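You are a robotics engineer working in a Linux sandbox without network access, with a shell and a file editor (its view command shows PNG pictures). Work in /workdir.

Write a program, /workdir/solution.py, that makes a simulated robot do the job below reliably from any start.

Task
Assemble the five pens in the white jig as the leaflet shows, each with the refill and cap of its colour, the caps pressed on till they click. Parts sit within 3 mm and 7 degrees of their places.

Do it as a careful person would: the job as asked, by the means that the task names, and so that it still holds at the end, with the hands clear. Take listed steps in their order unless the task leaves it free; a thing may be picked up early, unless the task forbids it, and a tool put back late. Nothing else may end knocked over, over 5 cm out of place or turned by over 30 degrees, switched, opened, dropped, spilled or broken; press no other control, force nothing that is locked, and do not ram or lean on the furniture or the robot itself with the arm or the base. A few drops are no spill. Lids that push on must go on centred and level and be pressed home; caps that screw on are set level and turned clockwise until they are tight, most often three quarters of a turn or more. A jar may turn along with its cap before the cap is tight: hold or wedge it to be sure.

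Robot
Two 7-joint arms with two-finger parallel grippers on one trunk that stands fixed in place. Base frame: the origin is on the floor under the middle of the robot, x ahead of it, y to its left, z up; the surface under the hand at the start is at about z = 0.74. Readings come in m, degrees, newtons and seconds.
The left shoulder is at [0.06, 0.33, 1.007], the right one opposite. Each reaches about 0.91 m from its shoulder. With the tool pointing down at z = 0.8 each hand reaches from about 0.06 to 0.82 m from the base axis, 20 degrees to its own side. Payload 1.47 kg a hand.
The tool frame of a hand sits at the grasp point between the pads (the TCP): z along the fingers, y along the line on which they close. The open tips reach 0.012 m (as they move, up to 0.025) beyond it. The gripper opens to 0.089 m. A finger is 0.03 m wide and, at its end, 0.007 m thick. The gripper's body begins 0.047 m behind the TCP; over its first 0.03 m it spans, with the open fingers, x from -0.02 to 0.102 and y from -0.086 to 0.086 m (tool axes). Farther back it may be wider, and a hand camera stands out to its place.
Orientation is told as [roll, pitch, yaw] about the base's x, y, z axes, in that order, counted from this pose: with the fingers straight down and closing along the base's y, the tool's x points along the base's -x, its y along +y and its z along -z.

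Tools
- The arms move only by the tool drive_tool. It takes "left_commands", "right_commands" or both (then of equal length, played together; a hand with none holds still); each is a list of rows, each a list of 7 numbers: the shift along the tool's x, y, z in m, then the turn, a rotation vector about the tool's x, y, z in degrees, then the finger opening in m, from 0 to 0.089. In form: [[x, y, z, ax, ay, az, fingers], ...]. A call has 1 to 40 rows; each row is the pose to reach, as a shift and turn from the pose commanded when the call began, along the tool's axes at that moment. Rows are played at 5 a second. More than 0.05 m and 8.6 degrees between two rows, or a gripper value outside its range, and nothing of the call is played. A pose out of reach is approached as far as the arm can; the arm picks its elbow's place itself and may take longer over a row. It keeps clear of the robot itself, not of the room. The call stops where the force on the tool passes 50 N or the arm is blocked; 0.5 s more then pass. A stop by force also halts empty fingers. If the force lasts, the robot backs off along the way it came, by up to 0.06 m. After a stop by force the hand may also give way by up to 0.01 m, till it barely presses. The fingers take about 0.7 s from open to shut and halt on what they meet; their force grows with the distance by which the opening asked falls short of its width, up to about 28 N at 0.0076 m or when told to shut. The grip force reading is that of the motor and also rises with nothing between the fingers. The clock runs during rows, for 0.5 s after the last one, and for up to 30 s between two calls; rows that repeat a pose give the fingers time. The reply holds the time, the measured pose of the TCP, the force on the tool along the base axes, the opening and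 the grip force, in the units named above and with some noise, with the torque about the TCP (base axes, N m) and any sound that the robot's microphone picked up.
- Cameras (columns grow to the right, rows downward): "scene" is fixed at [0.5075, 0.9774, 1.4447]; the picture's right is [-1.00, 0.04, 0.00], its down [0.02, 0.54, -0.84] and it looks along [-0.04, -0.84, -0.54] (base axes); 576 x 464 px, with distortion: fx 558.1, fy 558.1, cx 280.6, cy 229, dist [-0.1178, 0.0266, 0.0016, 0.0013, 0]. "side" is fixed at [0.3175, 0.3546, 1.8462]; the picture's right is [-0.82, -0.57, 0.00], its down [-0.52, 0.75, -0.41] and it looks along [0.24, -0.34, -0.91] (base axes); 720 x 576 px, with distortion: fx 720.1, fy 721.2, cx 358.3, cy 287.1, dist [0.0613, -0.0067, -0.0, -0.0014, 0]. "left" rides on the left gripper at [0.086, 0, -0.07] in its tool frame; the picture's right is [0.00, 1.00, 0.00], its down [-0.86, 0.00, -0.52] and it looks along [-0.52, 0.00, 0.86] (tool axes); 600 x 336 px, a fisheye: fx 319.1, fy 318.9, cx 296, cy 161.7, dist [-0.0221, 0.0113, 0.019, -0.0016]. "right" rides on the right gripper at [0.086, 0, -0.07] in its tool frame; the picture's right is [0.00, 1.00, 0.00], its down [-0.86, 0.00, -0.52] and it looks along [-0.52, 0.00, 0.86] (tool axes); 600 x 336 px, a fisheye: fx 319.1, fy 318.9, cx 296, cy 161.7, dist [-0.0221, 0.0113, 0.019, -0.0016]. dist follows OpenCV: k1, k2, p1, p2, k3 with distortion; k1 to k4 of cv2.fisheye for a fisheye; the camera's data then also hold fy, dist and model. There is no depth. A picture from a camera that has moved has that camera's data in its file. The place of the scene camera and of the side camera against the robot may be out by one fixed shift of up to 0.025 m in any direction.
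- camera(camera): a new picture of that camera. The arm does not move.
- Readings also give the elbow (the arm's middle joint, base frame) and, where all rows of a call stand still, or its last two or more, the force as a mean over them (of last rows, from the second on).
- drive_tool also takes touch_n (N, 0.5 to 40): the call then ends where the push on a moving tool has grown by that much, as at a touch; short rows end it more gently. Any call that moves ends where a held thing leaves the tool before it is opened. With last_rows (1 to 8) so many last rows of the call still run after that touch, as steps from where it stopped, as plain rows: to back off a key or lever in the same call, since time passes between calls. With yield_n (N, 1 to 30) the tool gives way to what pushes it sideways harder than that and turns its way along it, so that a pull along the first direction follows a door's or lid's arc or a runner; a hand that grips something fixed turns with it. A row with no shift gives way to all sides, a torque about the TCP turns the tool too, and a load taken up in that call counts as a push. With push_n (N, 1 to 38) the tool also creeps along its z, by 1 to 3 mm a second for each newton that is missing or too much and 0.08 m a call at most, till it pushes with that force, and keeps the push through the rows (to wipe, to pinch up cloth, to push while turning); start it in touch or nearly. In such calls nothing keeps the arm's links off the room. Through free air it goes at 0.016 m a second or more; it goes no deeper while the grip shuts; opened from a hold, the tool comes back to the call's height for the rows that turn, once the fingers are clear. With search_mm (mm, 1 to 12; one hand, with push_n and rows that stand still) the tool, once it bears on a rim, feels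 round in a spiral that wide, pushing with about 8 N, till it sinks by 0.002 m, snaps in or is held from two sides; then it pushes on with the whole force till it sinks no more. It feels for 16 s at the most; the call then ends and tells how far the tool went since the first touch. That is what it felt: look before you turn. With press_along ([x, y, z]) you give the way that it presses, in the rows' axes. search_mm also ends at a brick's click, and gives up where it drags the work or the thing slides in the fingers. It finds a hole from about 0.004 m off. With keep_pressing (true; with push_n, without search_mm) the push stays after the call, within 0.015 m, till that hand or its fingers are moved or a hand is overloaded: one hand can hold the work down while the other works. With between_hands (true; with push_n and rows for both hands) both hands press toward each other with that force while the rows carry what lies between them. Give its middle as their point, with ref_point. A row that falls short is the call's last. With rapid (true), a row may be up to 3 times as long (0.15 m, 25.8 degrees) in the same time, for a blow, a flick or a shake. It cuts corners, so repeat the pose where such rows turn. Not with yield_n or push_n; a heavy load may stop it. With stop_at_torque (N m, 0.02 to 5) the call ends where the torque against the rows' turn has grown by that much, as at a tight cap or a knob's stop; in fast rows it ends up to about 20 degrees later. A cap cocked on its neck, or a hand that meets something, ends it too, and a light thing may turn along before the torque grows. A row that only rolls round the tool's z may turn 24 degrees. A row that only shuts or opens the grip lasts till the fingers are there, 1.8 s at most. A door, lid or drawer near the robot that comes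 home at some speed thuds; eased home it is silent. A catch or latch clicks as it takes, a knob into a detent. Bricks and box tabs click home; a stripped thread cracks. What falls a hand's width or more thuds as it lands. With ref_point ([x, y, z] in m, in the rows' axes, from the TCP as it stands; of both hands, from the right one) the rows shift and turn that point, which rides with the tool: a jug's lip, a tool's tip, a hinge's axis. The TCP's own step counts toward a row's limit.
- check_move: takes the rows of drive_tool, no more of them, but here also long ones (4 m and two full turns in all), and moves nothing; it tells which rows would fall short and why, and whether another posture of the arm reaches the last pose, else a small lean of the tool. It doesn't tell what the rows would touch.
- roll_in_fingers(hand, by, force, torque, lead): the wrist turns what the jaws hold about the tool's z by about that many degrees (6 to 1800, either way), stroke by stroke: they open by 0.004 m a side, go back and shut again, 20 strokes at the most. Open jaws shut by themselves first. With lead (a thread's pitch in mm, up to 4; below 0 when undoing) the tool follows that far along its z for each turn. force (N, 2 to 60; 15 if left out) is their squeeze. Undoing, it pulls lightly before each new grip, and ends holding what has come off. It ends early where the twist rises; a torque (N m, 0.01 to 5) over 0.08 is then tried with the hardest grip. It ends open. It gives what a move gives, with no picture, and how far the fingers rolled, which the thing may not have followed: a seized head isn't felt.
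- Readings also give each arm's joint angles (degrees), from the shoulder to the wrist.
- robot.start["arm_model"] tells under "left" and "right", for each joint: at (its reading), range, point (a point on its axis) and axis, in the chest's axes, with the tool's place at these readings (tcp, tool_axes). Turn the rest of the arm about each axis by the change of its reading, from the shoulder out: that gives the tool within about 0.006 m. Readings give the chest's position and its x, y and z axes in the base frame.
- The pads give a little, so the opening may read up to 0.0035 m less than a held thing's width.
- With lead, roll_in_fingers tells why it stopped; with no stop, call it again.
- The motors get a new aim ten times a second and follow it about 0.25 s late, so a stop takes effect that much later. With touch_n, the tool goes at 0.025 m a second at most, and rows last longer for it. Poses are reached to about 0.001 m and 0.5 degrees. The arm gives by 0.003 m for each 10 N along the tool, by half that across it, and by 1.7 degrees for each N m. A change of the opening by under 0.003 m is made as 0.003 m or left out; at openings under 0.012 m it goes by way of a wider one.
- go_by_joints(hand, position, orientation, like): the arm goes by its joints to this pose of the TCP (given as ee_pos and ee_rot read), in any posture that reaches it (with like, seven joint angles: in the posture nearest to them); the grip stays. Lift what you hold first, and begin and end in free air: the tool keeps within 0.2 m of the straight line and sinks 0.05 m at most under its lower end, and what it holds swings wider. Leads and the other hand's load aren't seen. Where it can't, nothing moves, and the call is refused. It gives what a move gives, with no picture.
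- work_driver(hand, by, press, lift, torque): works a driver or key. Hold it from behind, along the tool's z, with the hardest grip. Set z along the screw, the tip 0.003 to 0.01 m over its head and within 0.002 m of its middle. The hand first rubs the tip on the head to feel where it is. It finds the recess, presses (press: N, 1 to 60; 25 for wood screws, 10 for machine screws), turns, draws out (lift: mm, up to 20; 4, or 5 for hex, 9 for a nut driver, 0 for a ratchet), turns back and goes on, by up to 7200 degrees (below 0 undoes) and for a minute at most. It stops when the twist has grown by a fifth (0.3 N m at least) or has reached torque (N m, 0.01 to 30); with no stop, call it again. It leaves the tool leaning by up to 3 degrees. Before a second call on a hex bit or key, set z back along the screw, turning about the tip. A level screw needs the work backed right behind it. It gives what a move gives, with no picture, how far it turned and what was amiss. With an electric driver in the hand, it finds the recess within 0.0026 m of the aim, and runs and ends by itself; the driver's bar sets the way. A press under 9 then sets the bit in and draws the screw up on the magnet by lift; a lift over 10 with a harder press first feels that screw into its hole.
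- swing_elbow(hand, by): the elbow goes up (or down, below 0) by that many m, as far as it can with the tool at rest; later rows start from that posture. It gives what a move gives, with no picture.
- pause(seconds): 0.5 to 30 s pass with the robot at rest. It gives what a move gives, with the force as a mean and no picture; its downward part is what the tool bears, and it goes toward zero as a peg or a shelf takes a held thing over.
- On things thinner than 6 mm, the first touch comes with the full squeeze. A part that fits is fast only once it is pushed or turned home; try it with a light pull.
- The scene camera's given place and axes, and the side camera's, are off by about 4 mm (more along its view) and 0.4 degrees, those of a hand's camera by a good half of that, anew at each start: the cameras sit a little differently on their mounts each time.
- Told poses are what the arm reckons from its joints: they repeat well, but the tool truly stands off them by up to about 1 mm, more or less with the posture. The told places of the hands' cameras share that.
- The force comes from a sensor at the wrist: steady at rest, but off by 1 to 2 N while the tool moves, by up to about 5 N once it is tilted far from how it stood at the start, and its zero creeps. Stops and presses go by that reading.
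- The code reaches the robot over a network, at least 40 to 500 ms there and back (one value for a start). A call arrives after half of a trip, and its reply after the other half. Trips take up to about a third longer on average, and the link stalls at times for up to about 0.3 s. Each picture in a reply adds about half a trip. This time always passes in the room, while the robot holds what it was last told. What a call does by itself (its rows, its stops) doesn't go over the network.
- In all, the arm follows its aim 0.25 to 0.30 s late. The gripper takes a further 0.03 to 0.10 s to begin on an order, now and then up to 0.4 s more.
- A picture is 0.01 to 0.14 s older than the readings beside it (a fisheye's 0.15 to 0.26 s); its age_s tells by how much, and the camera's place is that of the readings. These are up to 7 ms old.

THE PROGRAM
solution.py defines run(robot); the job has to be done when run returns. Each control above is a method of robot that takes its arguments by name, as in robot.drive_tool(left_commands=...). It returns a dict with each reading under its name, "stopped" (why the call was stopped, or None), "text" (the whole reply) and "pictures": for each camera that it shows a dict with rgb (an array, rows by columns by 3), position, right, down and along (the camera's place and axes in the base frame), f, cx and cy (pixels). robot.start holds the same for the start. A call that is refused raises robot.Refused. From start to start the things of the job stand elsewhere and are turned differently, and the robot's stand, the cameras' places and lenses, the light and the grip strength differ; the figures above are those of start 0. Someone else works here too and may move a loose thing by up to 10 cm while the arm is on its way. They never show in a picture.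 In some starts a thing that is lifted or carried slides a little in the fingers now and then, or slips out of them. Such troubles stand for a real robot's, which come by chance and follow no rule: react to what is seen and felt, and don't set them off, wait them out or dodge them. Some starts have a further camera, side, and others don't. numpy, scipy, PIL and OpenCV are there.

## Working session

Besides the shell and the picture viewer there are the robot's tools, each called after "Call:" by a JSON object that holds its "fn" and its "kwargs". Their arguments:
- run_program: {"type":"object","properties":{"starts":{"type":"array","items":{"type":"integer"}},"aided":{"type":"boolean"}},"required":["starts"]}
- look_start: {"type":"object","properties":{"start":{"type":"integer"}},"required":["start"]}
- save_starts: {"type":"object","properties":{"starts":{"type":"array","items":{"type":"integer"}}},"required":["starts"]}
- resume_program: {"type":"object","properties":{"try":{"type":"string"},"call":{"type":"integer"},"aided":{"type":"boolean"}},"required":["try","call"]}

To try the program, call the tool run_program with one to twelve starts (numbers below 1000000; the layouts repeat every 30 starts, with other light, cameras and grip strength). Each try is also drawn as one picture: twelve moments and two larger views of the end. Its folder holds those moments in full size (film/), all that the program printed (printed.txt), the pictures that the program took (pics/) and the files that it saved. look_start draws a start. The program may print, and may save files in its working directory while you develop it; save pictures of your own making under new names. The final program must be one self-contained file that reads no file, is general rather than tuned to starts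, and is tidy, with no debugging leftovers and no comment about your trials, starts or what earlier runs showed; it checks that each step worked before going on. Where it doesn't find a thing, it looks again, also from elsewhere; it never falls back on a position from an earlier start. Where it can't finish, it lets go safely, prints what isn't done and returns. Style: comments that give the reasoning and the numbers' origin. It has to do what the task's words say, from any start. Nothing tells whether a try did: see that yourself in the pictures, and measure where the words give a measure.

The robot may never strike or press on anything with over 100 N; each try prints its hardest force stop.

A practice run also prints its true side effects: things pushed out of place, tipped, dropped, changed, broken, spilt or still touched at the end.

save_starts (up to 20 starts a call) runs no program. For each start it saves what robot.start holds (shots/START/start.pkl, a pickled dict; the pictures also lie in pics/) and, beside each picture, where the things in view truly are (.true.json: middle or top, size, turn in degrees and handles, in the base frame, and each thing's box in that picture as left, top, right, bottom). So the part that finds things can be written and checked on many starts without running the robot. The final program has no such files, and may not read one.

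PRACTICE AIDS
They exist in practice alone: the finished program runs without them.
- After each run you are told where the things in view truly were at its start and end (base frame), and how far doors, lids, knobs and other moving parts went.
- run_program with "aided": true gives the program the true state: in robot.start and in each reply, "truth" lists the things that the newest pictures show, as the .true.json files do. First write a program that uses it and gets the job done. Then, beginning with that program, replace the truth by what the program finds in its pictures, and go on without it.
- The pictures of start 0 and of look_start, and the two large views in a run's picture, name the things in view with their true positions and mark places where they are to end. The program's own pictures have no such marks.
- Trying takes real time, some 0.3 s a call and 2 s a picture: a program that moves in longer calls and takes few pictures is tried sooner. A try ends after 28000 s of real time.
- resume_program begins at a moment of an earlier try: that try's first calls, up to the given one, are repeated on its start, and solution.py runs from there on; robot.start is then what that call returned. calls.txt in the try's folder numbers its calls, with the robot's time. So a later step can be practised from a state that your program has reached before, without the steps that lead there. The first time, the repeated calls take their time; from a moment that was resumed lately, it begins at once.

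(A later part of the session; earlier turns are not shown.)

Call:
{"fn": "run_program", "kwargs": {"starts": [62,65,66,67,68,69,70,71,72,73,74,75], "aided": true}}

```text
start 62: the program ran to its end; ended at 1160 s after 626 calls; force stops 0; side effects: none; picture: runs/028_start62/film.png
truly, at the start (base frame, m): pen barrel middle [0.674, 0.245, 0.789], turned -106.0 degrees; pen refill middle [0.583, 0.216, 0.795], turned -106.0 degrees; centre ring middle [0.45, -0.045, 0.768], turned -126.0 degrees; pen barrel middle [0.559, 0.278, 0.789], turned -106.0 degrees; pen refill middle [0.699, 0.183, 0.795], turned -106.0 degrees; centre ring middle [0.483, -0.068, 0.768], turned -126.0 degrees; pen barrel middle [0.713, 0.234, 0.789], turned -106.0 degrees; pen refill middle [0.622, 0.205, 0.795], turned -106.0 degrees; centre ring middle [0.515, -0.092, 0.768], turned -126.0 degrees; pen barrel middle [0.597, 0.267, 0.789], turned -106.0 degrees; pen refill middle [0.545, 0.226, 0.795], turned -106.0 degrees; centre ring middle [0.547, -0.115, 0.768], turned -126.0 degrees; pen barrel middle [0.636, 0.256, 0.789], turned -106.0 degrees; pen refill middle [0.661, 0.194, 0.795], turned -106.0 degrees; centre ring middle [0.58, -0.139, 0.768], turned -126.0 degrees; pen cap middle [0.485, -0.135, 0.784], turned -126.0 degrees
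truly, at the end (base frame, m): pen barrel middle [0.588, 0.11, 0.789], turned -167.0 degrees; pen refill middle [0.588, 0.11, 0.813], turned -54.0 degrees; centre ring middle [0.097, 0.133, 0.05], turned 180.0 degrees; pen barrel middle [0.588, 0.07, 0.789], turned -106.0 degrees; pen refill middle [0.588, 0.07, 0.813], turned -118.0 degrees; centre ring middle [0.588, 0.07, 0.82], turned -169.0 degrees; pen barrel middle [0.588, 0.03, 0.789], turned -129.0 degrees; pen refill middle [0.589, 0.03, 0.813], turned -131.0 degrees; centre ring middle [0.588, 0.03, 0.82], turned 175.0 degrees; pen barrel middle [0.588, -0.01, 0.789], turned -107.0 degrees; pen refill middle [0.588, -0.01, 0.813], turned -128.0 degrees; centre ring middle [0.588, -0.01, 0.82], turned -171.0 degrees; pen barrel middle [0.588, -0.05, 0.789], turned -115.0 degrees; pen refill middle [0.588, -0.049, 0.813], turned -130.0 degrees; centre ring middle [0.588, -0.05, 0.82], turned -180.0 degrees; pen cap middle [0.486, -0.133, 0.784], turned -126.0 degrees
Searched everywhere for the ring of pen 1. [v126]
Not done: the ring of pen 1 is not in its place. [v174]

start 65: the program ran to its end; ended at 2408 s after 1022 calls; force stops 0; side effects: pressed on wallx- with the arm or base; picture: runs/028_start65/film.png
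truly, at the start (base frame, m): pen barrel middle [0.641, 0.195, 0.789], turned -102.0 degrees; pen refill middle [0.552, 0.159, 0.795], turned -102.0 degrees; centre ring middle [0.507, -0.191, 0.768], turned -91.0 degrees; pen barrel middle [0.523, 0.219, 0.789], turned -102.0 degrees; pen refill middle [0.67, 0.135, 0.795], turned -102.0 degrees; centre ring middle [0.547, -0.192, 0.768], turned -91.0 degrees; pen barrel middle [0.68, 0.187, 0.789], turned -102.0 degrees; pen refill middle [0.591, 0.151, 0.795], turned -102.0 degrees; centre ring middle [0.587, -0.193, 0.768], turned -91.0 degrees; pen barrel middle [0.562, 0.211, 0.789], turned -102.0 degrees; pen refill middle [0.512, 0.167, 0.795], turned -102.0 degrees; centre ring middle [0.627, -0.194, 0.768], turned -91.0 degrees; pen barrel middle [0.601, 0.203, 0.789], turned -102.0 degrees; pen refill middle [0.631, 0.143, 0.795], turned -102.0 degrees; centre ring middle [0.667, -0.194, 0.768], turned -91.0 degrees; pen cap middle [0.588, -0.245, 0.784], turned -91.0 degrees
truly, at the end (base frame, m): pen barrel middle [0.538, 0.06, 0.789], turned -109.0 degrees; pen refill middle [0.538, 0.06, 0.813], turned -130.0 degrees; centre ring middle [0.538, 0.06, 0.82], turned -92.0 degrees; pen barrel middle [0.538, 0.02, 0.789], turned -159.0 degrees; pen refill middle [0.538, 0.02, 0.813], turned 50.0 degrees; centre ring middle [0.537, 0.02, 0.82], turned -106.0 degrees; pen barrel middle [0.538, -0.02, 0.789], turned -119.0 degrees; pen refill middle [0.538, -0.02, 0.813], turned -126.0 degrees; centre ring middle [0.538, -0.019, 0.82], turned -59.0 degrees; pen barrel middle [0.538, -0.06, 0.789], turned -119.0 degrees; pen refill middle [0.537, -0.06, 0.813], turned -138.0 degrees; centre ring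 middle [0.537, -0.06, 0.82], turned -105.0 degrees; pen barrel middle [0.538, -0.1, 0.789], turned -132.0 degrees; pen refill middle [0.538, -0.1, 0.813], turned -147.0 degrees; centre ring middle [0.538, -0.1, 0.82], turned -81.0 degrees; pen cap middle [0.54, 0.06, 0.855], turned -87.0 degrees
Not done: the cap of pen 2 is not in its place. [v288]

start 66: the program ran to its end; ended at 1596 s after 775 calls; force stops 0; side effects: band on the floor; picture: runs/028_start66/film.png
truly, at the start (base frame, m): pen barrel middle [0.604, 0.205, 0.789], turned -96.0 degrees; pen refill middle [0.519, 0.161, 0.795], turned -96.0 degrees; centre ring middle [0.464, -0.257, 0.768], turned -70.0 degrees; pen barrel middle [0.485, 0.218, 0.789], turned -96.0 degrees; pen refill middle [0.639, 0.148, 0.795], turned -96.0 degrees; centre ring middle [0.502, -0.243, 0.768], turned -70.0 degrees; pen barrel middle [0.644, 0.2, 0.789], turned -96.0 degrees; pen refill middle [0.559, 0.157, 0.795], turned -96.0 degrees; centre ring middle [0.54, -0.23, 0.768], turned -70.0 degrees; pen barrel middle [0.525, 0.214, 0.789], turned -96.0 degrees; pen refill middle [0.479, 0.166, 0.795], turned -96.0 degrees; centre ring middle [0.577, -0.216, 0.768], turned -70.0 degrees; pen barrel middle [0.565, 0.209, 0.789], turned -96.0 degrees; pen refill middle [0.599, 0.152, 0.795], turned -96.0 degrees; centre ring middle [0.615, -0.203, 0.768], turned -70.0 degrees; pen cap middle [0.559, -0.278, 0.784], turned -70.0 degrees
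truly, at the end (base frame, m): pen barrel middle [0.538, 0.06, 0.789], turned 40.0 degrees; pen refill middle [0.539, 0.06, 0.813], turned -99.0 degrees; centre ring middle [0.538, 0.061, 0.82], turned -102.0 degrees; pen barrel middle [0.538, 0.02, 0.789], turned -112.0 degrees; pen refill middle [0.538, 0.02, 0.813], turned -18.0 degrees; centre ring middle [0.989, 0.405, 0.008], turned 172.0 degrees; pen barrel middle [0.538, -0.019, 0.789], turned -52.0 degrees; pen refill middle [0.538, -0.02, 0.813], turned -101.0 degrees; centre ring middle [0.538, -0.019, 0.82], turned -82.0 degrees; pen barrel middle [0.538, -0.06, 0.789], turned -117.0 degrees; pen refill middle [0.539, -0.061, 0.813], turned -109.0 degrees; centre ring middle [0.539, -0.06, 0.82], turned -106.0 degrees; pen barrel middle [0.538, -0.1, 0.789], turned -124.0 degrees; pen refill middle [0.539, -0.1, 0.813], turned -124.0 degrees; centre ring middle [0.538, -0.1, 0.82], turned -76.0 degrees; pen cap middle [0.54, 0.061, 0.855], turned -91.0 degrees
Searched everywhere for the ring of pen 2. [v159]
Not done: the ring of pen 2 is not in its place. [v212]

start 67: the program ran to its end; ended at 2075 s after 851 calls; force stops 0; side effects: none; picture: runs/028_start67/film.png
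truly, at the start (base frame, m): pen barrel middle [0.602, 0.085, 0.789], turned -81.0 degrees; pen refill middle [0.531, 0.02, 0.795], turned -81.0 degrees; centre ring middle [0.548, -0.273, 0.768], turned -103.0 degrees; pen barrel middle [0.483, 0.066, 0.789], turned -81.0 degrees; pen refill middle [0.65, 0.039, 0.795], turned -81.0 degrees; centre ring middle [0.587, -0.282, 0.768], turned -103.0 degrees; pen barrel middle [0.641, 0.092, 0.789], turned -81.0 degrees; pen refill middle [0.571, 0.027, 0.795], turned -81.0 degrees; centre ring middle [0.626, -0.291, 0.768], turned -103.0 degrees; pen barrel middle [0.523, 0.073, 0.789], turned -81.0 degrees; pen refill middle [0.492, 0.014, 0.795], turned -81.0 degrees; centre ring middle [0.665, -0.3, 0.768], turned -103.0 degrees; pen barrel middle [0.562, 0.079, 0.789], turned -81.0 degrees; pen refill middle [0.611, 0.033, 0.795], turned -81.0 degrees; centre ring middle [0.704, -0.309, 0.768], turned -103.0 degrees; pen cap middle [0.616, -0.342, 0.784], turned -103.0 degrees
truly, at the end (base frame, m): pen barrel middle [0.638, -0.04, 0.789], turned -97.0 degrees; pen refill middle [0.638, -0.04, 0.813], turned -89.0 degrees; centre ring middle [0.638, -0.04, 0.82], turned -113.0 degrees; pen barrel middle [0.638, -0.079, 0.789], turned -91.0 degrees; pen refill middle [0.638, -0.08, 0.813], turned -113.0 degrees; centre ring middle [0.638, -0.079, 0.82], turned -112.0 degrees; pen barrel middle [0.638, -0.119, 0.789], turned -106.0 degrees; pen refill middle [0.638, -0.12, 0.813], turned -107.0 degrees; centre ring middle [0.638, -0.119, 0.82], turned -27.0 degrees; pen barrel middle [0.638, -0.16, 0.789], turned -15.0 degrees; pen refill middle [0.638, -0.16, 0.813], turned -73.0 degrees; centre ring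 middle [0.638, -0.159, 0.82], turned -103.0 degrees; pen barrel middle [0.638, -0.2, 0.789], turned -101.0 degrees; pen refill middle [0.638, -0.2, 0.813], turned -111.0 degrees; centre ring middle [0.638, -0.2, 0.82], turned -80.0 degrees; pen cap middle [0.639, -0.04, 0.855], turned -91.0 degrees
Searched everywhere for the cap of pen 4. [v222]
Not done: the cap of pen 4 is not in its place. [v246]

start 68: the program ran to its end; ended at 1644 s after 820 calls; force stops 0; side effects: none; picture: runs/028_start68/film.png
truly, at the start (base frame, m): pen barrel middle [0.564, 0.152, 0.789], turned -103.0 degrees; pen refill middle [0.474, 0.118, 0.795], turned -103.0 degrees; centre ring middle [0.474, -0.245, 0.768], turned -121.0 degrees; pen barrel middle [0.447, 0.179, 0.789], turned -103.0 degrees; pen refill middle [0.591, 0.092, 0.795], turned -103.0 degrees; centre ring middle [0.509, -0.265, 0.768], turned -121.0 degrees; pen barrel middle [0.603, 0.143, 0.789], turned -103.0 degrees; pen refill middle [0.513, 0.109, 0.795], turned -103.0 degrees; centre ring middle [0.543, -0.286, 0.768], turned -121.0 degrees; pen barrel middle [0.486, 0.17, 0.789], turned -103.0 degrees; pen refill middle [0.435, 0.127, 0.795], turned -103.0 degrees; centre ring middle [0.577, -0.307, 0.768], turned -121.0 degrees; pen barrel middle [0.525, 0.161, 0.789], turned -103.0 degrees; pen refill middle [0.553, 0.1, 0.795], turned -103.0 degrees; centre ring middle [0.611, -0.327, 0.768], turned -121.0 degrees; pen cap middle [0.517, -0.331, 0.784], turned -121.0 degrees
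truly, at the end (base frame, m): pen barrel middle [0.538, 0.01, 0.789], turned -110.0 degrees; pen refill middle [0.539, 0.01, 0.813], turned -50.0 degrees; centre ring middle [0.538, 0.01, 0.82], turned -95.0 degrees; pen barrel middle [0.538, -0.03, 0.789], turned -164.0 degrees; pen refill middle [0.538, -0.03, 0.813], turned -170.0 degrees; centre ring middle [0.538, -0.03, 0.82], turned -150.0 degrees; pen barrel middle [0.538, -0.07, 0.789], turned -125.0 degrees; pen refill middle [0.538, -0.07, 0.813], turned -112.0 degrees; centre ring middle [0.538, -0.07, 0.82], turned -106.0 degrees; pen barrel middle [0.538, -0.11, 0.789], turned -160.0 degrees; pen refill middle [0.538, -0.11, 0.813], turned -110.0 degrees; centre ring middle [0.538, -0.11, 0.82], turned -106.0 degrees; pen barrel middle [0.538, -0.15, 0.789], turned -131.0 degrees; pen refill middle [0.538, -0.15, 0.813], turned -126.0 degrees; centre ring middle [0.538, -0.15, 0.82], turned 92.0 degrees; pen cap middle [0.54, 0.01, 0.855], turned -90.0 degrees
All five pens are assembled. [v218]

start 69: the program ran to its end; ended at 2065 s after 920 calls; force stops 0; side effects: none; picture: runs/028_start69/film.png
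truly, at the start (base frame, m): pen barrel middle [0.574, 0.276, 0.789], turned -90.0 degrees; pen refill middle [0.495, 0.223, 0.795], turned -90.0 degrees; centre ring middle [0.506, -0.209, 0.768], turned -93.0 degrees; pen barrel middle [0.454, 0.276, 0.789], turned -90.0 degrees; pen refill middle [0.615, 0.223, 0.795], turned -90.0 degrees; centre ring middle [0.546, -0.211, 0.768], turned -93.0 degrees; pen barrel middle [0.614, 0.276, 0.789], turned -90.0 degrees; pen refill middle [0.535, 0.223, 0.795], turned -90.0 degrees; centre ring middle [0.586, -0.213, 0.768], turned -93.0 degrees; pen barrel middle [0.494, 0.276, 0.789], turned -90.0 degrees; pen refill middle [0.455, 0.222, 0.795], turned -90.0 degrees; centre ring middle [0.626, -0.215, 0.768], turned -93.0 degrees; pen barrel middle [0.534, 0.276, 0.789], turned -90.0 degrees; pen refill middle [0.576, 0.223, 0.795], turned -90.0 degrees; centre ring middle [0.666, -0.217, 0.768], turned -93.0 degrees; pen cap middle [0.584, -0.265, 0.784], turned -93.0 degrees
truly, at the end (base frame, m): pen barrel middle [0.538, 0.111, 0.789], turned -124.0 degrees; pen refill middle [0.538, 0.111, 0.813], turned -65.0 degrees; centre ring middle [0.538, 0.11, 0.82], turned -124.0 degrees; pen barrel middle [0.538, 0.07, 0.789], turned 178.0 degrees; pen refill middle [0.537, 0.07, 0.813], turned -70.0 degrees; centre ring middle [0.538, 0.07, 0.82], turned -65.0 degrees; pen barrel middle [0.538, 0.03, 0.789], turned -130.0 degrees; pen refill middle [0.538, 0.03, 0.813], turned -121.0 degrees; centre ring middle [0.538, 0.03, 0.82], turned -109.0 degrees; pen barrel middle [0.538, -0.01, 0.789], turned -89.0 degrees; pen refill middle [0.538, -0.01, 0.813], turned -60.0 degrees; centre ring middle [0.538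, -0.01, 0.82], turned -67.0 degrees; pen barrel middle [0.539, -0.05, 0.789], turned -133.0 degrees; pen refill middle [0.539, -0.05, 0.813], turned -128.0 degrees; centre ring middle [0.538, -0.049, 0.82], turned -85.0 degrees; pen cap middle [0.54, 0.11, 0.855], turned -91.0 degrees
All five pens are assembled. [v239]

start 70: the program ran to its end; ended at 1770 s after 850 calls; force stops 0; side effects: none; picture: runs/028_start70/film.png
truly, at the start (base frame, m): pen barrel middle [0.582, 0.257, 0.789], turned -124.0 degrees; pen refill middle [0.487, 0.257, 0.795], turned -124.0 degrees; centre ring middle [0.377, -0.238, 0.768], turned -54.0 degrees; pen barrel middle [0.482, 0.323, 0.789], turned -124.0 degrees; pen refill middle [0.587, 0.19, 0.795], turned -124.0 degrees; centre ring middle [0.409, -0.214, 0.768], turned -54.0 degrees; pen barrel middle [0.616, 0.235, 0.789], turned -124.0 degrees; pen refill middle [0.52, 0.235, 0.795], turned -124.0 degrees; centre ring middle [0.442, -0.191, 0.768], turned -54.0 degrees; pen barrel middle [0.516, 0.301, 0.789], turned -124.0 degrees; pen refill middle [0.453, 0.279, 0.795], turned -124.0 degrees; centre ring middle [0.474, -0.167, 0.768], turned -54.0 degrees; pen barrel middle [0.549, 0.279, 0.789], turned -124.0 degrees; pen refill middle [0.554, 0.212, 0.795], turned -124.0 degrees; centre ring middle [0.507, -0.144, 0.768], turned -54.0 degrees; pen cap middle [0.474, -0.232, 0.784], turned -54.0 degrees
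truly, at the end (base frame, m): pen barrel middle [0.538, 0.111, 0.789], turned -152.0 degrees; pen refill middle [0.538, 0.111, 0.813], turned -148.0 degrees; centre ring middle [0.538, 0.111, 0.82], turned -93.0 degrees; pen barrel middle [0.538, 0.07, 0.789], turned -138.0 degrees; pen refill middle [0.538, 0.07, 0.813], turned -118.0 degrees; centre ring middle [0.539, 0.071, 0.82], turned -104.0 degrees; pen barrel middle [0.539, 0.03, 0.789], turned 19.0 degrees; pen refill middle [0.539, 0.03, 0.813], turned 19.0 degrees; centre ring middle [0.539, 0.03, 0.82], turned 78.0 degrees; pen barrel middle [0.538, -0.01, 0.789], turned -94.0 degrees; pen refill middle [0.538, -0.01, 0.813], turned -34.0 degrees; centre ring middle [0.538, -0.009, 0.82], turned 145.0 degrees; pen barrel middle [0.538, -0.05, 0.789], turned -161.0 degrees; pen refill middle [0.538, -0.05, 0.813], turned -157.0 degrees; centre ring middle [0.538, -0.05, 0.82], turned -79.0 degrees; pen cap middle [0.539, 0.111, 0.855], turned -88.0 degrees
All five pens are assembled. [v207]

start 71: the program ran to its end; ended at 1488 s after 707 calls; force stops 0; side effects: none; picture: runs/028_start71/film.png
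truly, at the start (base frame, m): pen barrel middle [0.617, 0.345, 0.789], turned -94.0 degrees; pen refill middle [0.534, 0.297, 0.795], turned -94.0 degrees; centre ring middle [0.419, -0.099, 0.768], turned -100.0 degrees; pen barrel middle [0.497, 0.353, 0.789], turned -94.0 degrees; pen refill middle [0.654, 0.289, 0.795], turned -94.0 degrees; centre ring middle [0.458, -0.107, 0.768], turned -100.0 degrees; pen barrel middle [0.657, 0.342, 0.789], turned -94.0 degrees; pen refill middle [0.574, 0.295, 0.795], turned -94.0 degrees; centre ring middle [0.498, -0.114, 0.768], turned -100.0 degrees; pen barrel middle [0.537, 0.35, 0.789], turned -94.0 degrees; pen refill middle [0.494, 0.3, 0.795], turned -94.0 degrees; centre ring middle [0.537, -0.121, 0.768], turned -100.0 degrees; pen barrel middle [0.577, 0.348, 0.789], turned -94.0 degrees; pen refill middle [0.615, 0.292, 0.795], turned -94.0 degrees; centre ring middle [0.576, -0.128, 0.768], turned -100.0 degrees; pen cap middle [0.49, -0.165, 0.784], turned -100.0 degrees
truly, at the end (base frame, m): pen barrel middle [0.538, 0.16, 0.789], turned -107.0 degrees; pen refill middle [0.539, 0.16, 0.813], turned -105.0 degrees; centre ring middle [0.539, 0.16, 0.82], turned -90.0 degrees; pen barrel middle [0.538, 0.12, 0.789], turned -164.0 degrees; pen refill middle [0.537, 0.12, 0.813], turned -172.0 degrees; centre ring middle [0.538, 0.121, 0.82], turned -165.0 degrees; pen barrel middle [0.538, 0.08, 0.789], turned -128.0 degrees; pen refill middle [0.539, 0.08, 0.813], turned -121.0 degrees; centre ring middle [0.538, 0.08, 0.82], turned -169.0 degrees; pen barrel middle [0.538, 0.041, 0.789], turned -95.0 degrees; pen refill middle [0.538, 0.04, 0.813], turned -108.0 degrees; centre ring middle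 [0.538, 0.04, 0.82], turned -94.0 degrees; pen barrel middle [0.538, 0.0, 0.789], turned -122.0 degrees; pen refill middle [0.538, -0.001, 0.813], turned -125.0 degrees; centre ring middle [0.538, 0.0, 0.82], turned -75.0 degrees; pen cap middle [0.54, 0.16, 0.855], turned -90.0 degrees
All five pens are assembled. [v179]

start 72: the program ran to its end; ended at 1320 s after 723 calls; force stops 0; side effects: none; picture: runs/028_start72/film.png
truly, at the start (base frame, m): pen barrel middle [0.637, 0.116, 0.789], turned -112.0 degrees; pen refill middle [0.543, 0.098, 0.795], turned -112.0 degrees; centre ring middle [0.41, -0.261, 0.768], turned -123.0 degrees; pen barrel middle [0.526, 0.162, 0.789], turned -112.0 degrees; pen refill middle [0.654, 0.052, 0.795], turned -112.0 degrees; centre ring middle [0.444, -0.282, 0.768], turned -123.0 degrees; pen barrel middle [0.674, 0.101, 0.789], turned -112.0 degrees; pen refill middle [0.58, 0.082, 0.795], turned -112.0 degrees; centre ring middle [0.477, -0.304, 0.768], turned -123.0 degrees; pen barrel middle [0.563, 0.147, 0.789], turned -112.0 degrees; pen refill middle [0.506, 0.113, 0.795], turned -112.0 degrees; centre ring middle [0.511, -0.325, 0.768], turned -123.0 degrees; pen barrel middle [0.6, 0.132, 0.789], turned -112.0 degrees; pen refill middle [0.618, 0.067, 0.795], turned -112.0 degrees; centre ring middle [0.545, -0.347, 0.768], turned -123.0 degrees; pen cap middle [0.45, -0.348, 0.784], turned -123.0 degrees
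truly, at the end (base frame, m): pen barrel middle [0.538, -0.04, 0.789], turned -97.0 degrees; pen refill middle [0.538, -0.04, 0.813], turned -116.0 degrees; centre ring middle [0.538, -0.04, 0.82], turned -71.0 degrees; pen barrel middle [0.538, -0.079, 0.789], turned -127.0 degrees; pen refill middle [0.538, -0.08, 0.813], turned -141.0 degrees; centre ring middle [0.538, -0.079, 0.82], turned -103.0 degrees; pen barrel middle [0.538, -0.119, 0.789], turned 50.0 degrees; pen refill middle [0.537, -0.119, 0.813], turned -129.0 degrees; centre ring middle [0.537, -0.12, 0.82], turned -100.0 degrees; pen barrel middle [0.538, -0.16, 0.789], turned -141.0 degrees; pen refill middle [0.538, -0.16, 0.813], turned -141.0 degrees; centre ring middle [0.538, -0.16, 0.82], turned -159.0 degrees; pen barrel middle [0.538, -0.2, 0.789], turned -146.0 degrees; pen refill middle [0.538, -0.2, 0.813], turned -157.0 degrees; centre ring middle [0.538, -0.2, 0.82], turned -81.0 degrees; pen cap middle [0.539, -0.04, 0.856], turned -90.0 degrees
All five pens are assembled. [v178]

start 73: the program ran to its end; ended at 1847 s after 935 calls; force stops 0; side effects: none; picture: runs/028_start73/film.png
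truly, at the start (base frame, m): pen barrel middle [0.758, 0.252, 0.789], turned -91.0 degrees; pen refill middle [0.677, 0.2, 0.795], turned -91.0 degrees; centre ring middle [0.568, -0.181, 0.768], turned -71.0 degrees; pen barrel middle [0.638, 0.254, 0.789], turned -91.0 degrees; pen refill middle [0.797, 0.198, 0.795], turned -91.0 degrees; centre ring middle [0.605, -0.168, 0.768], turned -71.0 degrees; pen barrel middle [0.798, 0.251, 0.789], turned -91.0 degrees; pen refill middle [0.717, 0.199, 0.795], turned -91.0 degrees; centre ring middle [0.643, -0.155, 0.768], turned -71.0 degrees; pen barrel middle [0.678, 0.253, 0.789], turned -91.0 degrees; pen refill middle [0.637, 0.201, 0.795], turned -91.0 degrees; centre ring middle [0.681, -0.142, 0.768], turned -71.0 degrees; pen barrel middle [0.718, 0.253, 0.789], turned -91.0 degrees; pen refill middle [0.758, 0.199, 0.795], turned -91.0 degrees; centre ring middle [0.719, -0.129, 0.768], turned -71.0 degrees; pen cap middle [0.662, -0.204, 0.784], turned -71.0 degrees
truly, at the end (base frame, m): pen barrel middle [0.638, 0.11, 0.789], turned -109.0 degrees; pen refill middle [0.638, 0.11, 0.813], turned -105.0 degrees; centre ring middle [0.638, 0.11, 0.82], turned -86.0 degrees; pen barrel middle [0.638, 0.07, 0.789], turned -144.0 degrees; pen refill middle [0.638, 0.07, 0.813], turned -144.0 degrees; centre ring middle [0.638, 0.07, 0.82], turned -7.0 degrees; pen barrel middle [0.638, 0.031, 0.789], turned -128.0 degrees; pen refill middle [0.638, 0.03, 0.813], turned -36.0 degrees; centre ring middle [0.638, 0.03, 0.82], turned -118.0 degrees; pen barrel middle [0.638, -0.01, 0.789], turned -66.0 degrees; pen refill middle [0.638, -0.01, 0.813], turned -112.0 degrees; centre ring middle [0.638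, -0.01, 0.82], turned -102.0 degrees; pen barrel middle [0.638, -0.05, 0.789], turned -123.0 degrees; pen refill middle [0.638, -0.05, 0.813], turned -61.0 degrees; centre ring middle [0.638, -0.05, 0.82], turned -68.0 degrees; pen cap middle [0.64, 0.11, 0.855], turned -91.0 degrees
All five pens are assembled. [v263]

start 74: the program ran to its end; ended at 1272 s after 660 calls; force stops 0; side effects: none; picture: runs/028_start74/film.png
truly, at the start (base frame, m): pen barrel middle [0.591, 0.388, 0.789], turned -80.0 degrees; pen refill middle [0.522, 0.322, 0.795], turned -80.0 degrees; centre ring middle [0.497, -0.084, 0.768], turned -123.0 degrees; pen barrel middle [0.473, 0.368, 0.789], turned -80.0 degrees; pen refill middle [0.64, 0.342, 0.795], turned -80.0 degrees; centre ring middle [0.53, -0.106, 0.768], turned -123.0 degrees; pen barrel middle [0.631, 0.395, 0.789], turned -80.0 degrees; pen refill middle [0.561, 0.329, 0.795], turned -80.0 degrees; centre ring middle [0.564, -0.127, 0.768], turned -123.0 degrees; pen barrel middle [0.512, 0.374, 0.789], turned -80.0 degrees; pen refill middle [0.482, 0.315, 0.795], turned -80.0 degrees; centre ring middle [0.598, -0.149, 0.768], turned -123.0 degrees; pen barrel middle [0.552, 0.381, 0.789], turned -80.0 degrees; pen refill middle [0.601, 0.336, 0.795], turned -80.0 degrees; centre ring middle [0.631, -0.17, 0.768], turned -123.0 degrees; pen cap middle [0.537, -0.172, 0.784], turned -123.0 degrees
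truly, at the end (base frame, m): pen barrel middle [0.538, 0.16, 0.789], turned 156.0 degrees; pen refill middle [0.538, 0.16, 0.813], turned -24.0 degrees; centre ring middle [0.538, 0.16, 0.82], turned -92.0 degrees; pen barrel middle [0.538, 0.12, 0.789], turned -107.0 degrees; pen refill middle [0.538, 0.12, 0.813], turned -122.0 degrees; centre ring middle [0.538, 0.12, 0.82], turned -177.0 degrees; pen barrel middle [0.538, 0.08, 0.789], turned -107.0 degrees; pen refill middle [0.538, 0.081, 0.813], turned -109.0 degrees; centre ring middle [0.538, 0.08, 0.82], turned -178.0 degrees; pen barrel middle [0.538, 0.04, 0.789], turned -110.0 degrees; pen refill middle [0.539, 0.04, 0.813], turned -110.0 degrees; centre ring middle [0.538, 0.04, 0.82], turned -173.0 degrees; pen barrel middle [0.538, 0.0, 0.789], turned -113.0 degrees; pen refill middle [0.538, 0.001, 0.813], turned -142.0 degrees; centre ring middle [0.538, 0.0, 0.82], turned -167.0 degrees; pen cap middle [0.54, 0.16, 0.855], turned -90.0 degrees
All five pens are assembled. [v174]

start 75: the program ran to its end; ended at 1582 s after 746 calls; force stops 0; side effects: none; picture: runs/028_start75/film.png
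truly, at the start (base frame, m): pen barrel middle [0.631, 0.168, 0.789], turned -68.0 degrees; pen refill middle [0.576, 0.089, 0.795], turned -68.0 degrees; centre ring middle [0.503, -0.318, 0.768], turned -81.0 degrees; pen barrel middle [0.519, 0.124, 0.789], turned -68.0 degrees; pen refill middle [0.688, 0.134, 0.795], turned -68.0 degrees; centre ring middle [0.543, -0.312, 0.768], turned -81.0 degrees; pen barrel middle [0.668, 0.183, 0.789], turned -68.0 degrees; pen refill middle [0.613, 0.104, 0.795], turned -68.0 degrees; centre ring middle [0.583, -0.306, 0.768], turned -81.0 degrees; pen barrel middle [0.556, 0.139, 0.789], turned -68.0 degrees; pen refill middle [0.539, 0.075, 0.795], turned -68.0 degrees; centre ring middle [0.622, -0.299, 0.768], turned -81.0 degrees; pen barrel middle [0.593, 0.153, 0.789], turned -68.0 degrees; pen refill middle [0.651, 0.119, 0.795], turned -68.0 degrees; centre ring middle [0.662, -0.293, 0.768], turned -81.0 degrees; pen cap middle [0.592, -0.357, 0.784], turned -81.0 degrees
truly, at the end (base frame, m): pen barrel middle [0.588, 0.01, 0.789], turned -86.0 degrees; pen refill middle [0.588, 0.01, 0.813], turned -65.0 degrees; centre ring middle [0.588, 0.01, 0.82], turned -156.0 degrees; pen barrel middle [0.588, -0.03, 0.789], turned -77.0 degrees; pen refill middle [0.588, -0.03, 0.813], turned -98.0 degrees; centre ring middle [0.588, -0.03, 0.82], turned -106.0 degrees; pen barrel middle [0.588, -0.07, 0.789], turned -101.0 degrees; pen refill middle [0.589, -0.07, 0.813], turned 47.0 degrees; centre ring middle [0.588, -0.07, 0.82], turned -102.0 degrees; pen barrel middle [0.589, -0.11, 0.789], turned -46.0 degrees; pen refill middle [0.588, -0.11, 0.813], turned -71.0 degrees; centre ring middle [0.589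, -0.109, 0.82], turned -105.0 degrees; pen barrel middle [0.588, -0.149, 0.789], turned 90.0 degrees; pen refill middle [0.588, -0.15, 0.813], turned 90.0 degrees; centre ring middle [0.588, -0.15, 0.82], turned 115.0 degrees; pen cap middle [0.08, -0.152, 0.054], turned 149.0 degrees
Searched everywhere for the cap of pen 1. [v173]
Not done: the cap of pen 1 is not in its place. [v210]
```

```bash
cd /workdir; for s in 62 66 75 65 67; do echo == $s; grep -E "blocked|TROUBLE|REFUSED|FORCED|shove|put_down|seek" runs/028_start$s/log.txt | cut -c1-190 | head -60; done; for s in 68 69 70 71 72 73 74; do echo == $s;  grep -E "blocked|TROUBLE|REFUSED|FORCED" runs/028_start$s/log.txt | cut -c1-120 | grep -v -A1 -B1 FORCED | grep -c slipped;  grep -E "blocked|TROUBLE|REFUSED" runs/028_start$s/log.txt | grep -v slipped | cut -c1-150; done
```

```text
== 62
 164.4 FORCED DROP the barrel of pen 1 10 17
 165.4 TROUBLE the barrel of pen 1 has slipped out of the fingers
 219.7 seek the barrel of pen 1 -> True the barrel of pen 1[loose mid [0.4405 0.0768 0.747 ] ax [-0. -1.  0.]]true-est [-0.5  0.2  0. ] tilt 90 yaw 180.0 (16.7s)
 324.6 FORCED DROP the refill of pen 1 4 13
 325.8 TROUBLE the refill of pen 1 has slipped out of the fingers
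 367.7 seek the refill of pen 1 -> True the refill of pen 1[loose mid [0.4669 0.0675 0.7435] ax [-0.13 -0.99 -0.  ]]true-est [ 0.1  0.5 -0.5] tilt 90 yaw 172.0 (8.2s)
 497.8 FORCED DROP the ring of pen 1 16 21
 499.0 TROUBLE the ring of pen 1 has slipped out of the fingers
 779.9 seek the ring of pen 1 -> False the ring of pen 1[lost mid [0.5888 0.11   0.9103] ax [-0.01 -0.02  1.  ]] (60.4s)
== 66
 168.9 FORCED DROP the barrel of pen 1 11 17
 170.2 TROUBLE the barrel of pen 1 has slipped out of the fingers
 219.1 seek the barrel of pen 1 -> True the barrel of pen 1[loose mid [0.3947 0.0718 0.747 ] ax [1.   0.06 0.  ]]true-est [0.3 0.2 0. ] tilt 90 yaw 93.0 (10.0s)
 254.8 put_down -> None  (0.0s)
 301.1 seek the barrel of pen 1 -> True the barrel of pen 1[loose mid [ 0.3785 -0.0194  0.747 ] ax [-1.   -0.01 -0.  ]]true-est [-0.5  0.4 -0. ] tilt 90 yaw -90.0 (7.3s)
 375.9 TROUBLE the barrel of pen 3 has slipped out of the fingers
 425.3 seek the barrel of pen 3 -> True the barrel of pen 3[loose mid [ 0.4496 -0.0563  0.747 ] ax [ 0.26 -0.97  0.  ]]true-est [-0.6  0.3  0. ] tilt 90 yaw -165.0 (7.2s)
 454.7 put_down -> None  (0.0s)
 500.5 seek the barrel of pen 3 -> True the barrel of pen 3[loose mid [ 0.3785 -0.0193  0.747 ] ax [-1. -0. -0.]]true-est [-0.5  0.3 -0. ] tilt 90 yaw 90.0 (7.2s)
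 667.5 FORCED DROP the refill of pen 2 4 17
 668.6 TROUBLE the refill of pen 2 has slipped out of the fingers
 716.2 seek the refill of pen 2 -> True the refill of pen 2[loose mid [0.4261 0.1018 0.7428] ax [-0.98 -0.21 -0.  ]]true-est [-0.1  0.2  0.2] tilt 90 yaw -77.0 (8.7s)
 814.4 FORCED DROP the ring of pen 2 7 18
 815.6 TROUBLE the ring of pen 2 has slipped out of the fingers
 873.1 seek the ring of pen 2 -> True the ring of pen 2[loose mid [ 0.4306 -0.052   0.744 ] ax [ 0. -0.  1.]]true-est [-0.6  0.   0. ] tilt 0 yaw -91.0 (5.3s)
 900.6 TROUBLE the ring of pen 2 has slipped out of the fingers
1158.2 seek the ring of pen 2 -> False the ring of pen 2[lost mid [0.4902 0.0192 0.9164] ax [-0. -0.  1.]] (44.2s)
1263.5 FORCED DROP the cap of pen 3 0 18
1264.5 TROUBLE the cap of pen 3 has slipped out of the fingers
1315.5 seek the cap of pen 3 -> True the cap of pen 3[loose mid [ 0.399  -0.1892  0.747 ] ax [ 0.34 -0.94 -0.  ]] (13.7s)
== 75
 128.3 FORCED DROP the barrel of pen 4 2 18
 129.7 TROUBLE the barrel of pen 4 has slipped out of the fingers
 194.4 seek the barrel of pen 4 -> True the barrel of pen 4[loose mid [0.4804 0.0573 0.747 ] ax [-0.15 -0.99  0.  ]]true-est [ 0.6 -0.3  0. ] tilt 90 yaw -8.0 (13.6s)
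 372.1 TROUBLE the refill of pen 1 has slipped out of the fingers
 413.9 seek the refill of pen 1 -> True the refill of pen 1[loose mid [0.576  0.0925 0.7944] ax [0.05 0.06 1.  ]]true-est [1.  0.5 0.6] tilt 5 yaw -58.0 (9.7s)
 468.4 FORCED DROP the refill of pen 3 3 17
 469.8 TROUBLE the refill of pen 3 has slipped out of the fingers
 531.1 seek the refill of pen 3 -> True the refill of pen 3[loose mid [0.4768 0.0318 0.7428] ax [-0.59 -0.81 -0.  ]]true-est [0.2 0.2 0.2] tilt 90 yaw -36.0 (6.2s)
 660.4 FORCED DROP the ring of pen 1 11 19
 661.8 TROUBLE the ring of pen 1 has slipped out of the fingers
 709.7 seek the ring of pen 1 -> True the ring of pen 1[loose mid [ 0.4778 -0.0024  0.744 ] ax [-0.  0.  1.]]true-est [0.2 0.4 0. ] tilt 0 yaw -92.0 (8.1s)
 925.5 FORCED DROP the cap of pen 5 10 16
 926.9 TROUBLE the cap of pen 5 has slipped out of the fingers
 972.0 seek the cap of pen 5 -> True the cap of pen 5[loose mid [ 0.469  -0.1651  0.747 ] ax [-0.4  -0.91 -0.  ]] (7.8s)
1058.6 TROUBLE the cap of pen 1 has slipped out of the fingers
1104.2 seek the cap of pen 1 -> True the cap of pen 1[loose mid [ 0.5509 -0.2529  0.747 ] ax [-0.87 -0.49 -0.  ]]true-est [ 1.1 -1.1 -1. ] tilt 90 yaw 119.0 (11.7s)
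1137.2 TROUBLE the cap of pen 1 has slipped out of the fingers
1310.2 seek the cap of pen 1 -> False the cap of pen 1[lost mid [ 0.4381 -0.1004  0.9799] ax [-0.87 -0.49 -0.  ]] (41.0s)
== 65
  97.5 FORCED DROP the barrel of pen 2 7 16
  99.0 TROUBLE the barrel of pen 2 has slipped out of the fingers
 159.3 seek the barrel of pen 2 -> True the barrel of pen 2[loose mid [ 0.4446 -0.0271  0.747 ] ax [ 0.02 -1.    0.  ]]true-est [-0.6  0.1  0. ] tilt 90 yaw -179.0 (11.9s)
 192.7 put_down -> None  (0.0s)
 241.9 seek the barrel of pen 2 -> True the barrel of pen 2[loose mid [ 0.3787 -0.0234  0.747 ] ax [-1.    0.01 -0.  ]]true-est [-0.7  0.4 -0. ] tilt 90 yaw 90.0 (7.5s)
 545.4 FORCED DROP the refill of pen 2 5 18
 546.8 TROUBLE the refill of pen 2 has slipped out of the fingers
 604.3 seek the refill of pen 2 -> True the refill of pen 2[loose mid [0.4412 0.1183 0.7432] ax [-0.98  0.19 -0.01]]true-est [-1.2 -0.3 -0.2] tilt 90 yaw -99.0 (6.4s)
 746.2 FORCED DROP the ring of pen 3 7 17
 747.6 TROUBLE the ring of pen 3 has slipped out of the fingers
 793.4 seek the ring of pen 3 -> True the ring of pen 3[loose mid [ 0.4016 -0.1265  0.744 ] ax [ 0. -0.  1.]]true-est [-0.6  0.5  0. ] tilt 180 yaw 10.0 (3.6s)
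1035.3 FORCED DROP the cap of pen 2 0 21
1036.5 TROUBLE the cap of pen 2 has slipped out of the fingers
1132.0 seek the cap of pen 2 -> True the cap of pen 2[loose mid [ 0.5923 -0.2084  0.761 ] ax [-0.92 -0.38  0.  ]] (26.3s)
1152.2 shove the cap of pen 2 -> None  (0.0s)
1217.5 seek the cap of pen 2 -> True the cap of pen 2[loose mid [ 0.5598 -0.2129  0.761 ] ax [-0.93 -0.37  0.  ]] (11.8s)
1246.0 shove the cap of pen 2 -> None  (0.0s)
1295.1 seek the cap of pen 2 -> True the cap of pen 2[loose mid [ 0.5271 -0.219   0.761 ] ax [-0.96 -0.28  0.  ]] (10.0s)
1316.3 shove the cap of pen 2 -> None  (0.0s)
1381.8 seek the cap of pen 2 -> True the cap of pen 2[loose mid [ 0.4672 -0.2144  0.761 ] ax [-0.99 -0.16 -0.  ]] (11.5s)
1409.9 shove the cap of pen 2 -> None  (0.0s)
1459.8 seek the cap of pen 2 -> True the cap of pen 2[loose mid [ 0.4617 -0.2204  0.761 ] ax [-1.    0.08 -0.  ]] (7.5s)
1475.7 TROUBLE the fingers met something near the cap of pen 2
1735.0 seek the cap of pen 2 -> True the cap of pen 2[loose mid [ 0.4617 -0.2202  0.761 ] ax [-1.    0.08 -0.  ]] (63.8s)
1760.6 shove the cap of pen 2 -> None  (0.0s)
1817.8 seek the cap of pen 2 -> True the cap of pen 2[loose mid [ 0.3284 -0.2106  0.7613] ax [-1.    0.09 -0.  ]] (8.4s)
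1836.3    drive dr 19 {} [0.3284, -0.2119, 0.8907] [-0.1, 44.6, 174.5] F [3.4, 2.3, 0.9] op 0.0238 J [ 63 -61 -30 181 -83  55  99] stopped in row 16 (right hand): the arm was blocked (forear
1836.3 TROUBLE the right hand did not reach [ 0.328 -0.211  0.82 ]: stopped in row 16 (right hand): the arm was blocked (forearm on something outside); the commanded pose is now the measured
stopped in row 16 (right hand): the arm was blocked (forearm on something outside); the commanded pose is now the measured one
1836.3 PRINT Trying again: the right hand did not reach [ 0.328 -0.211  0.82 ]: stopped in row 16 (right hand): the arm was blocked (forearm on something outside); the commanded pose is now 
1838.5    drive dr 8 {} [0.3307, -0.2131, 0.9082] [1.0, 45.0, 175.3] F [3.7, 2.1, 0.8] op 0.0238 J [ 62 -63 -26 180 -78  56  95] stopped in row 3 (right hand): the arm was blocked (forearm o
1904.6 seek the cap of pen 2 -> True the cap of pen 2[loose mid [ 0.3286 -0.2106  0.761 ] ax [-1.    0.09 -0.  ]] (13.9s)
1931.0    drive dr 33 {'touch_n': 10} [0.2021, -0.2051, 0.7924] [-0.1, 0.2, -95.3] F [-1.0, 0.8, 4.9] op 0.0 J [ 72 -54 -52 181 -53  53 -12] stopped in row 28 (right hand): the arm was block
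1931.0 shove the cap of pen 2 -> None  (0.0s)
1933.2    drive dr 11 {} [0.2035, -0.2057, 0.7947] [0.2, -0.3, -95.1] F [1.8, 0.2, 0.5] op 0.0 J [ 72 -54 -51 181 -52  54 -12] stopped in row 2 (right hand): the arm was blocked (forearm on 
1937.2    drive dr 19 {} [0.2065, -0.206, 0.8058] [0.1, -0.5, -90.1] F [2.1, 0.4, 0.5] op 0.0889 J [ 71 -56 -47 180 -47  56 -19] stopped in row 3 (right hand): the arm was blocked (forearm o
1937.2 TROUBLE the right hand did not reach [ 0.202 -0.205  0.98 ]: stopped in row 3 (right hand): the arm was blocked (forearm on something outside); the commanded pose is now the measured 
stopped in row 3 (right hand): the arm was blocked (forearm on something outside); the commanded pose is now the measured one
1937.2 PRINT Trying again: the right hand did not reach [ 0.202 -0.205  0.98 ]: stopped in row 3 (right hand): the arm was blocked (forearm on something outside); the commanded pose is now t
1939.6    drive dr 10 {} [0.208, -0.2069, 0.8105] [0.2, -1.0, -90.4] F [1.9, 0.2, 0.4] op 0.0889 J [ 70 -56 -46 179 -46  58 -20] stopped in row 2 (right hand): the arm was blocked (forearm o
1943.2    drive sw 0 {} [0.2094, -0.2063, 0.8138] [0.3, -0.9, -90.7] F [2.0, 0.2, 0.6] op 0.0889 J [ 70 -56 -44 179 -45  58 -20] stopped (right hand): the arm was blocked (forearm on somethi
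1945.4    drive dr 18 {} [0.2113, -0.2079, 0.8175] [0.5, -1.2, -89.0] F [2.1, 0.4, 0.5] op 0.0889 J [ 67 -55 -39 179 -40  56 -24] stopped in row 2 (right hand): the arm was blocked; the comm
1945.4 TROUBLE the right hand did not reach [ 0.202 -0.205  0.98 ]: stopped in row 2 (right hand): the arm was blocked; the commanded pose is now the measured one
stopped in row 2 (right hand): the arm was blocked; the commanded pose is now the measured one
1945.4 PRINT Trying again: the right hand did not reach [ 0.202 -0.205  0.98 ]: stopped in row 2 (right hand): the arm was blocked; the commanded pose is now the measured one.
1947.7    drive dr 9 {} [0.2111, -0.2082, 0.8395] [0.4, -1.4, -88.9] F [2.6, 0.8, 0.8] op 0.0889 J [ 66 -60 -35 177 -35  63 -26] stopped in row 3 (right hand): the arm was blocked (forearm o
1952.1    drive dr 18 {} [0.2083, -0.2093, 0.8929] [-0.2, -1.4, -47.1] F [2.0, 0.3, 0.4] op 0.0889 J [ 62 -65 -22 172 -22  73 -73] stopped in row 8 (right hand): the arm was blocked (forearm
1952.1 TROUBLE the right hand did not reach [ 0.202 -0.205  0.98 ]: stopped in row 8 (right hand): the arm was blocked (forearm on something outside); the commanded pose is now the measured 
stopped in row 8 (right hand): the arm was blocked (forearm on something outside); the commanded pose is now the measured one
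1952.1 PRINT Trying again: the right hand did not reach [ 0.202 -0.205  0.98 ]: stopped in row 8 (right hand): the arm was blocked (forearm on something outside); the commanded pose is now t
1955.3    drive dr 5 {} [0.2116, -0.2086, 0.9225] [0.6, -1.5, -47.8] F [2.3, 0.1, 0.0] op 0.0889 J [ 63 -66 -20 168 -20  77 -73] stopped in row 4 (right hand): the arm was blocked (forearm o
2024.3 seek the cap of pen 2 -> True the cap of pen 2[loose mid [ 0.222  -0.1995  0.761 ] ax [-1.   0.1 -0. ]] (10.7s)
2046.6    drive dr 30 {'touch_n': 10} [0.2102, -0.2017, 0.7985] [0.4, 0.1, -96.2] F [2.2, 0.5, 0.4] op 0.0 J [ 74 -54 -53 179 -53  55 -10] stopped in row 2 (right hand): the arm was blocked 
2046.6 shove the cap of pen 2 -> None  (0.0s)
2048.8    drive dr 11 {} [0.2121, -0.2029, 0.8011] [0.7, -0.4, -96.2] F [1.4, 0.5, -0.3] op 0.0 J [ 74 -54 -52 179 -52  55 -10] stopped in row 2 (right hand): the arm was blocked; the comman
2053.4    drive dr 19 {} [0.2126, -0.2049, 0.8466] [0.1, -0.7, -66.8] F [2.1, 0.4, 0.8] op 0.0889 J [ 66 -60 -34 176 -34  63 -49] stopped in row 6 (right hand): the arm was blocked (forearm 
2053.4 TROUBLE the right hand did not reach [ 0.21  -0.202  0.98 ]: stopped in row 6 (right hand): the arm was blocked (forearm on something outside); the commanded pose is now the measured 
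stopped in row 6 (right hand): the arm was blocked (forearm on something outside); the commanded pose is now the measured one
2053.4 PRINT Trying again: the right hand did not reach [ 0.21  -0.202  0.98 ]: stopped in row 6 (right hand): the arm was blocked (forearm on something outside); the commanded pose is now t
2055.4    drive dr 8 {} [0.2149, -0.2066, 0.8581] [0.3, -1.3, -67.2] F [2.2, 0.7, 0.5] op 0.0889 J [ 66 -61 -31 175 -31  66 -49] stopped in row 3 (right hand): the arm was blocked (forearm o
== 67
 134.4 FORCED DROP the barrel of pen 4 8 17
 135.8 TROUBLE the barrel of pen 4 has slipped out of the fingers
 271.6 seek the barrel of pen 4 -> True the barrel of pen 4[loose mid [ 0.5205 -0.2159  0.747 ] ax [-0.22 -0.98  0.  ]]true-est [0.5 1.9 0. ] tilt 90 yaw -12.0 (42.3s)
 308.2 put_down -> None  (0.0s)
 359.6 seek the barrel of pen 4 -> True the barrel of pen 4[loose mid [ 0.4795 -0.12    0.748 ] ax [-1.    0.01 -0.01]]true-est [-0.5  2.  -1. ] tilt 90 yaw -90.0 (13.2s)
 533.8 FORCED DROP the refill of pen 4 4 15
 535.2 TROUBLE the refill of pen 4 has slipped out of the fingers
 672.9 seek the refill of pen 4 -> True the refill of pen 4[loose mid [ 0.5611 -0.185   0.7439] ax [ 0.3  -0.95 -0.  ]]true-est [-0.1  2.  -0.9] tilt 90 yaw 18.0 (50.3s)
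 713.1 put_down -> None  (0.0s)
 768.8 seek the refill of pen 4 -> True the refill of pen 4[loose mid [ 0.4782 -0.1203  0.744 ] ax [-1.    0.01 -0.  ]]true-est [-0.2  1.3 -1. ] tilt 90 yaw 90.0 (17.2s)
1029.1 FORCED DROP the ring of pen 3 6 16
1030.5 TROUBLE the ring of pen 3 has slipped out of the fingers
1075.5 seek the ring of pen 3 -> True the ring of pen 3[loose mid [ 0.5407 -0.1639  0.744 ] ax [-0. -0.  1.]]true-est [0.3 1.9 0. ] tilt 180 yaw 31.0 (4.3s)
1393.3 FORCED DROP the cap of pen 4 1 17
1394.8 TROUBLE the cap of pen 4 has slipped out of the fingers
1895.8 seek the cap of pen 4 -> False the cap of pen 4[lost mid [ 0.6376 -0.1618  0.964 ] ax [0.01 0.   1.  ]] (184.2s)
== 68
4
 783.2 TROUBLE the ring of pen 5 does not go into its place
 849.7 TROUBLE the ring of pen 5 is not where it was
1270.8 TROUBLE the cap of pen 2 does not go into its place
== 69
5
1583.8 TROUBLE the cap of pen 4 does not go into its place
== 70
6
== 71
4
== 72
4
== 73
5
 859.5 TROUBLE the ring of pen 3 is not where it was
1243.3 TROUBLE the ring of pen 3 is not where it was
== 74
4
```

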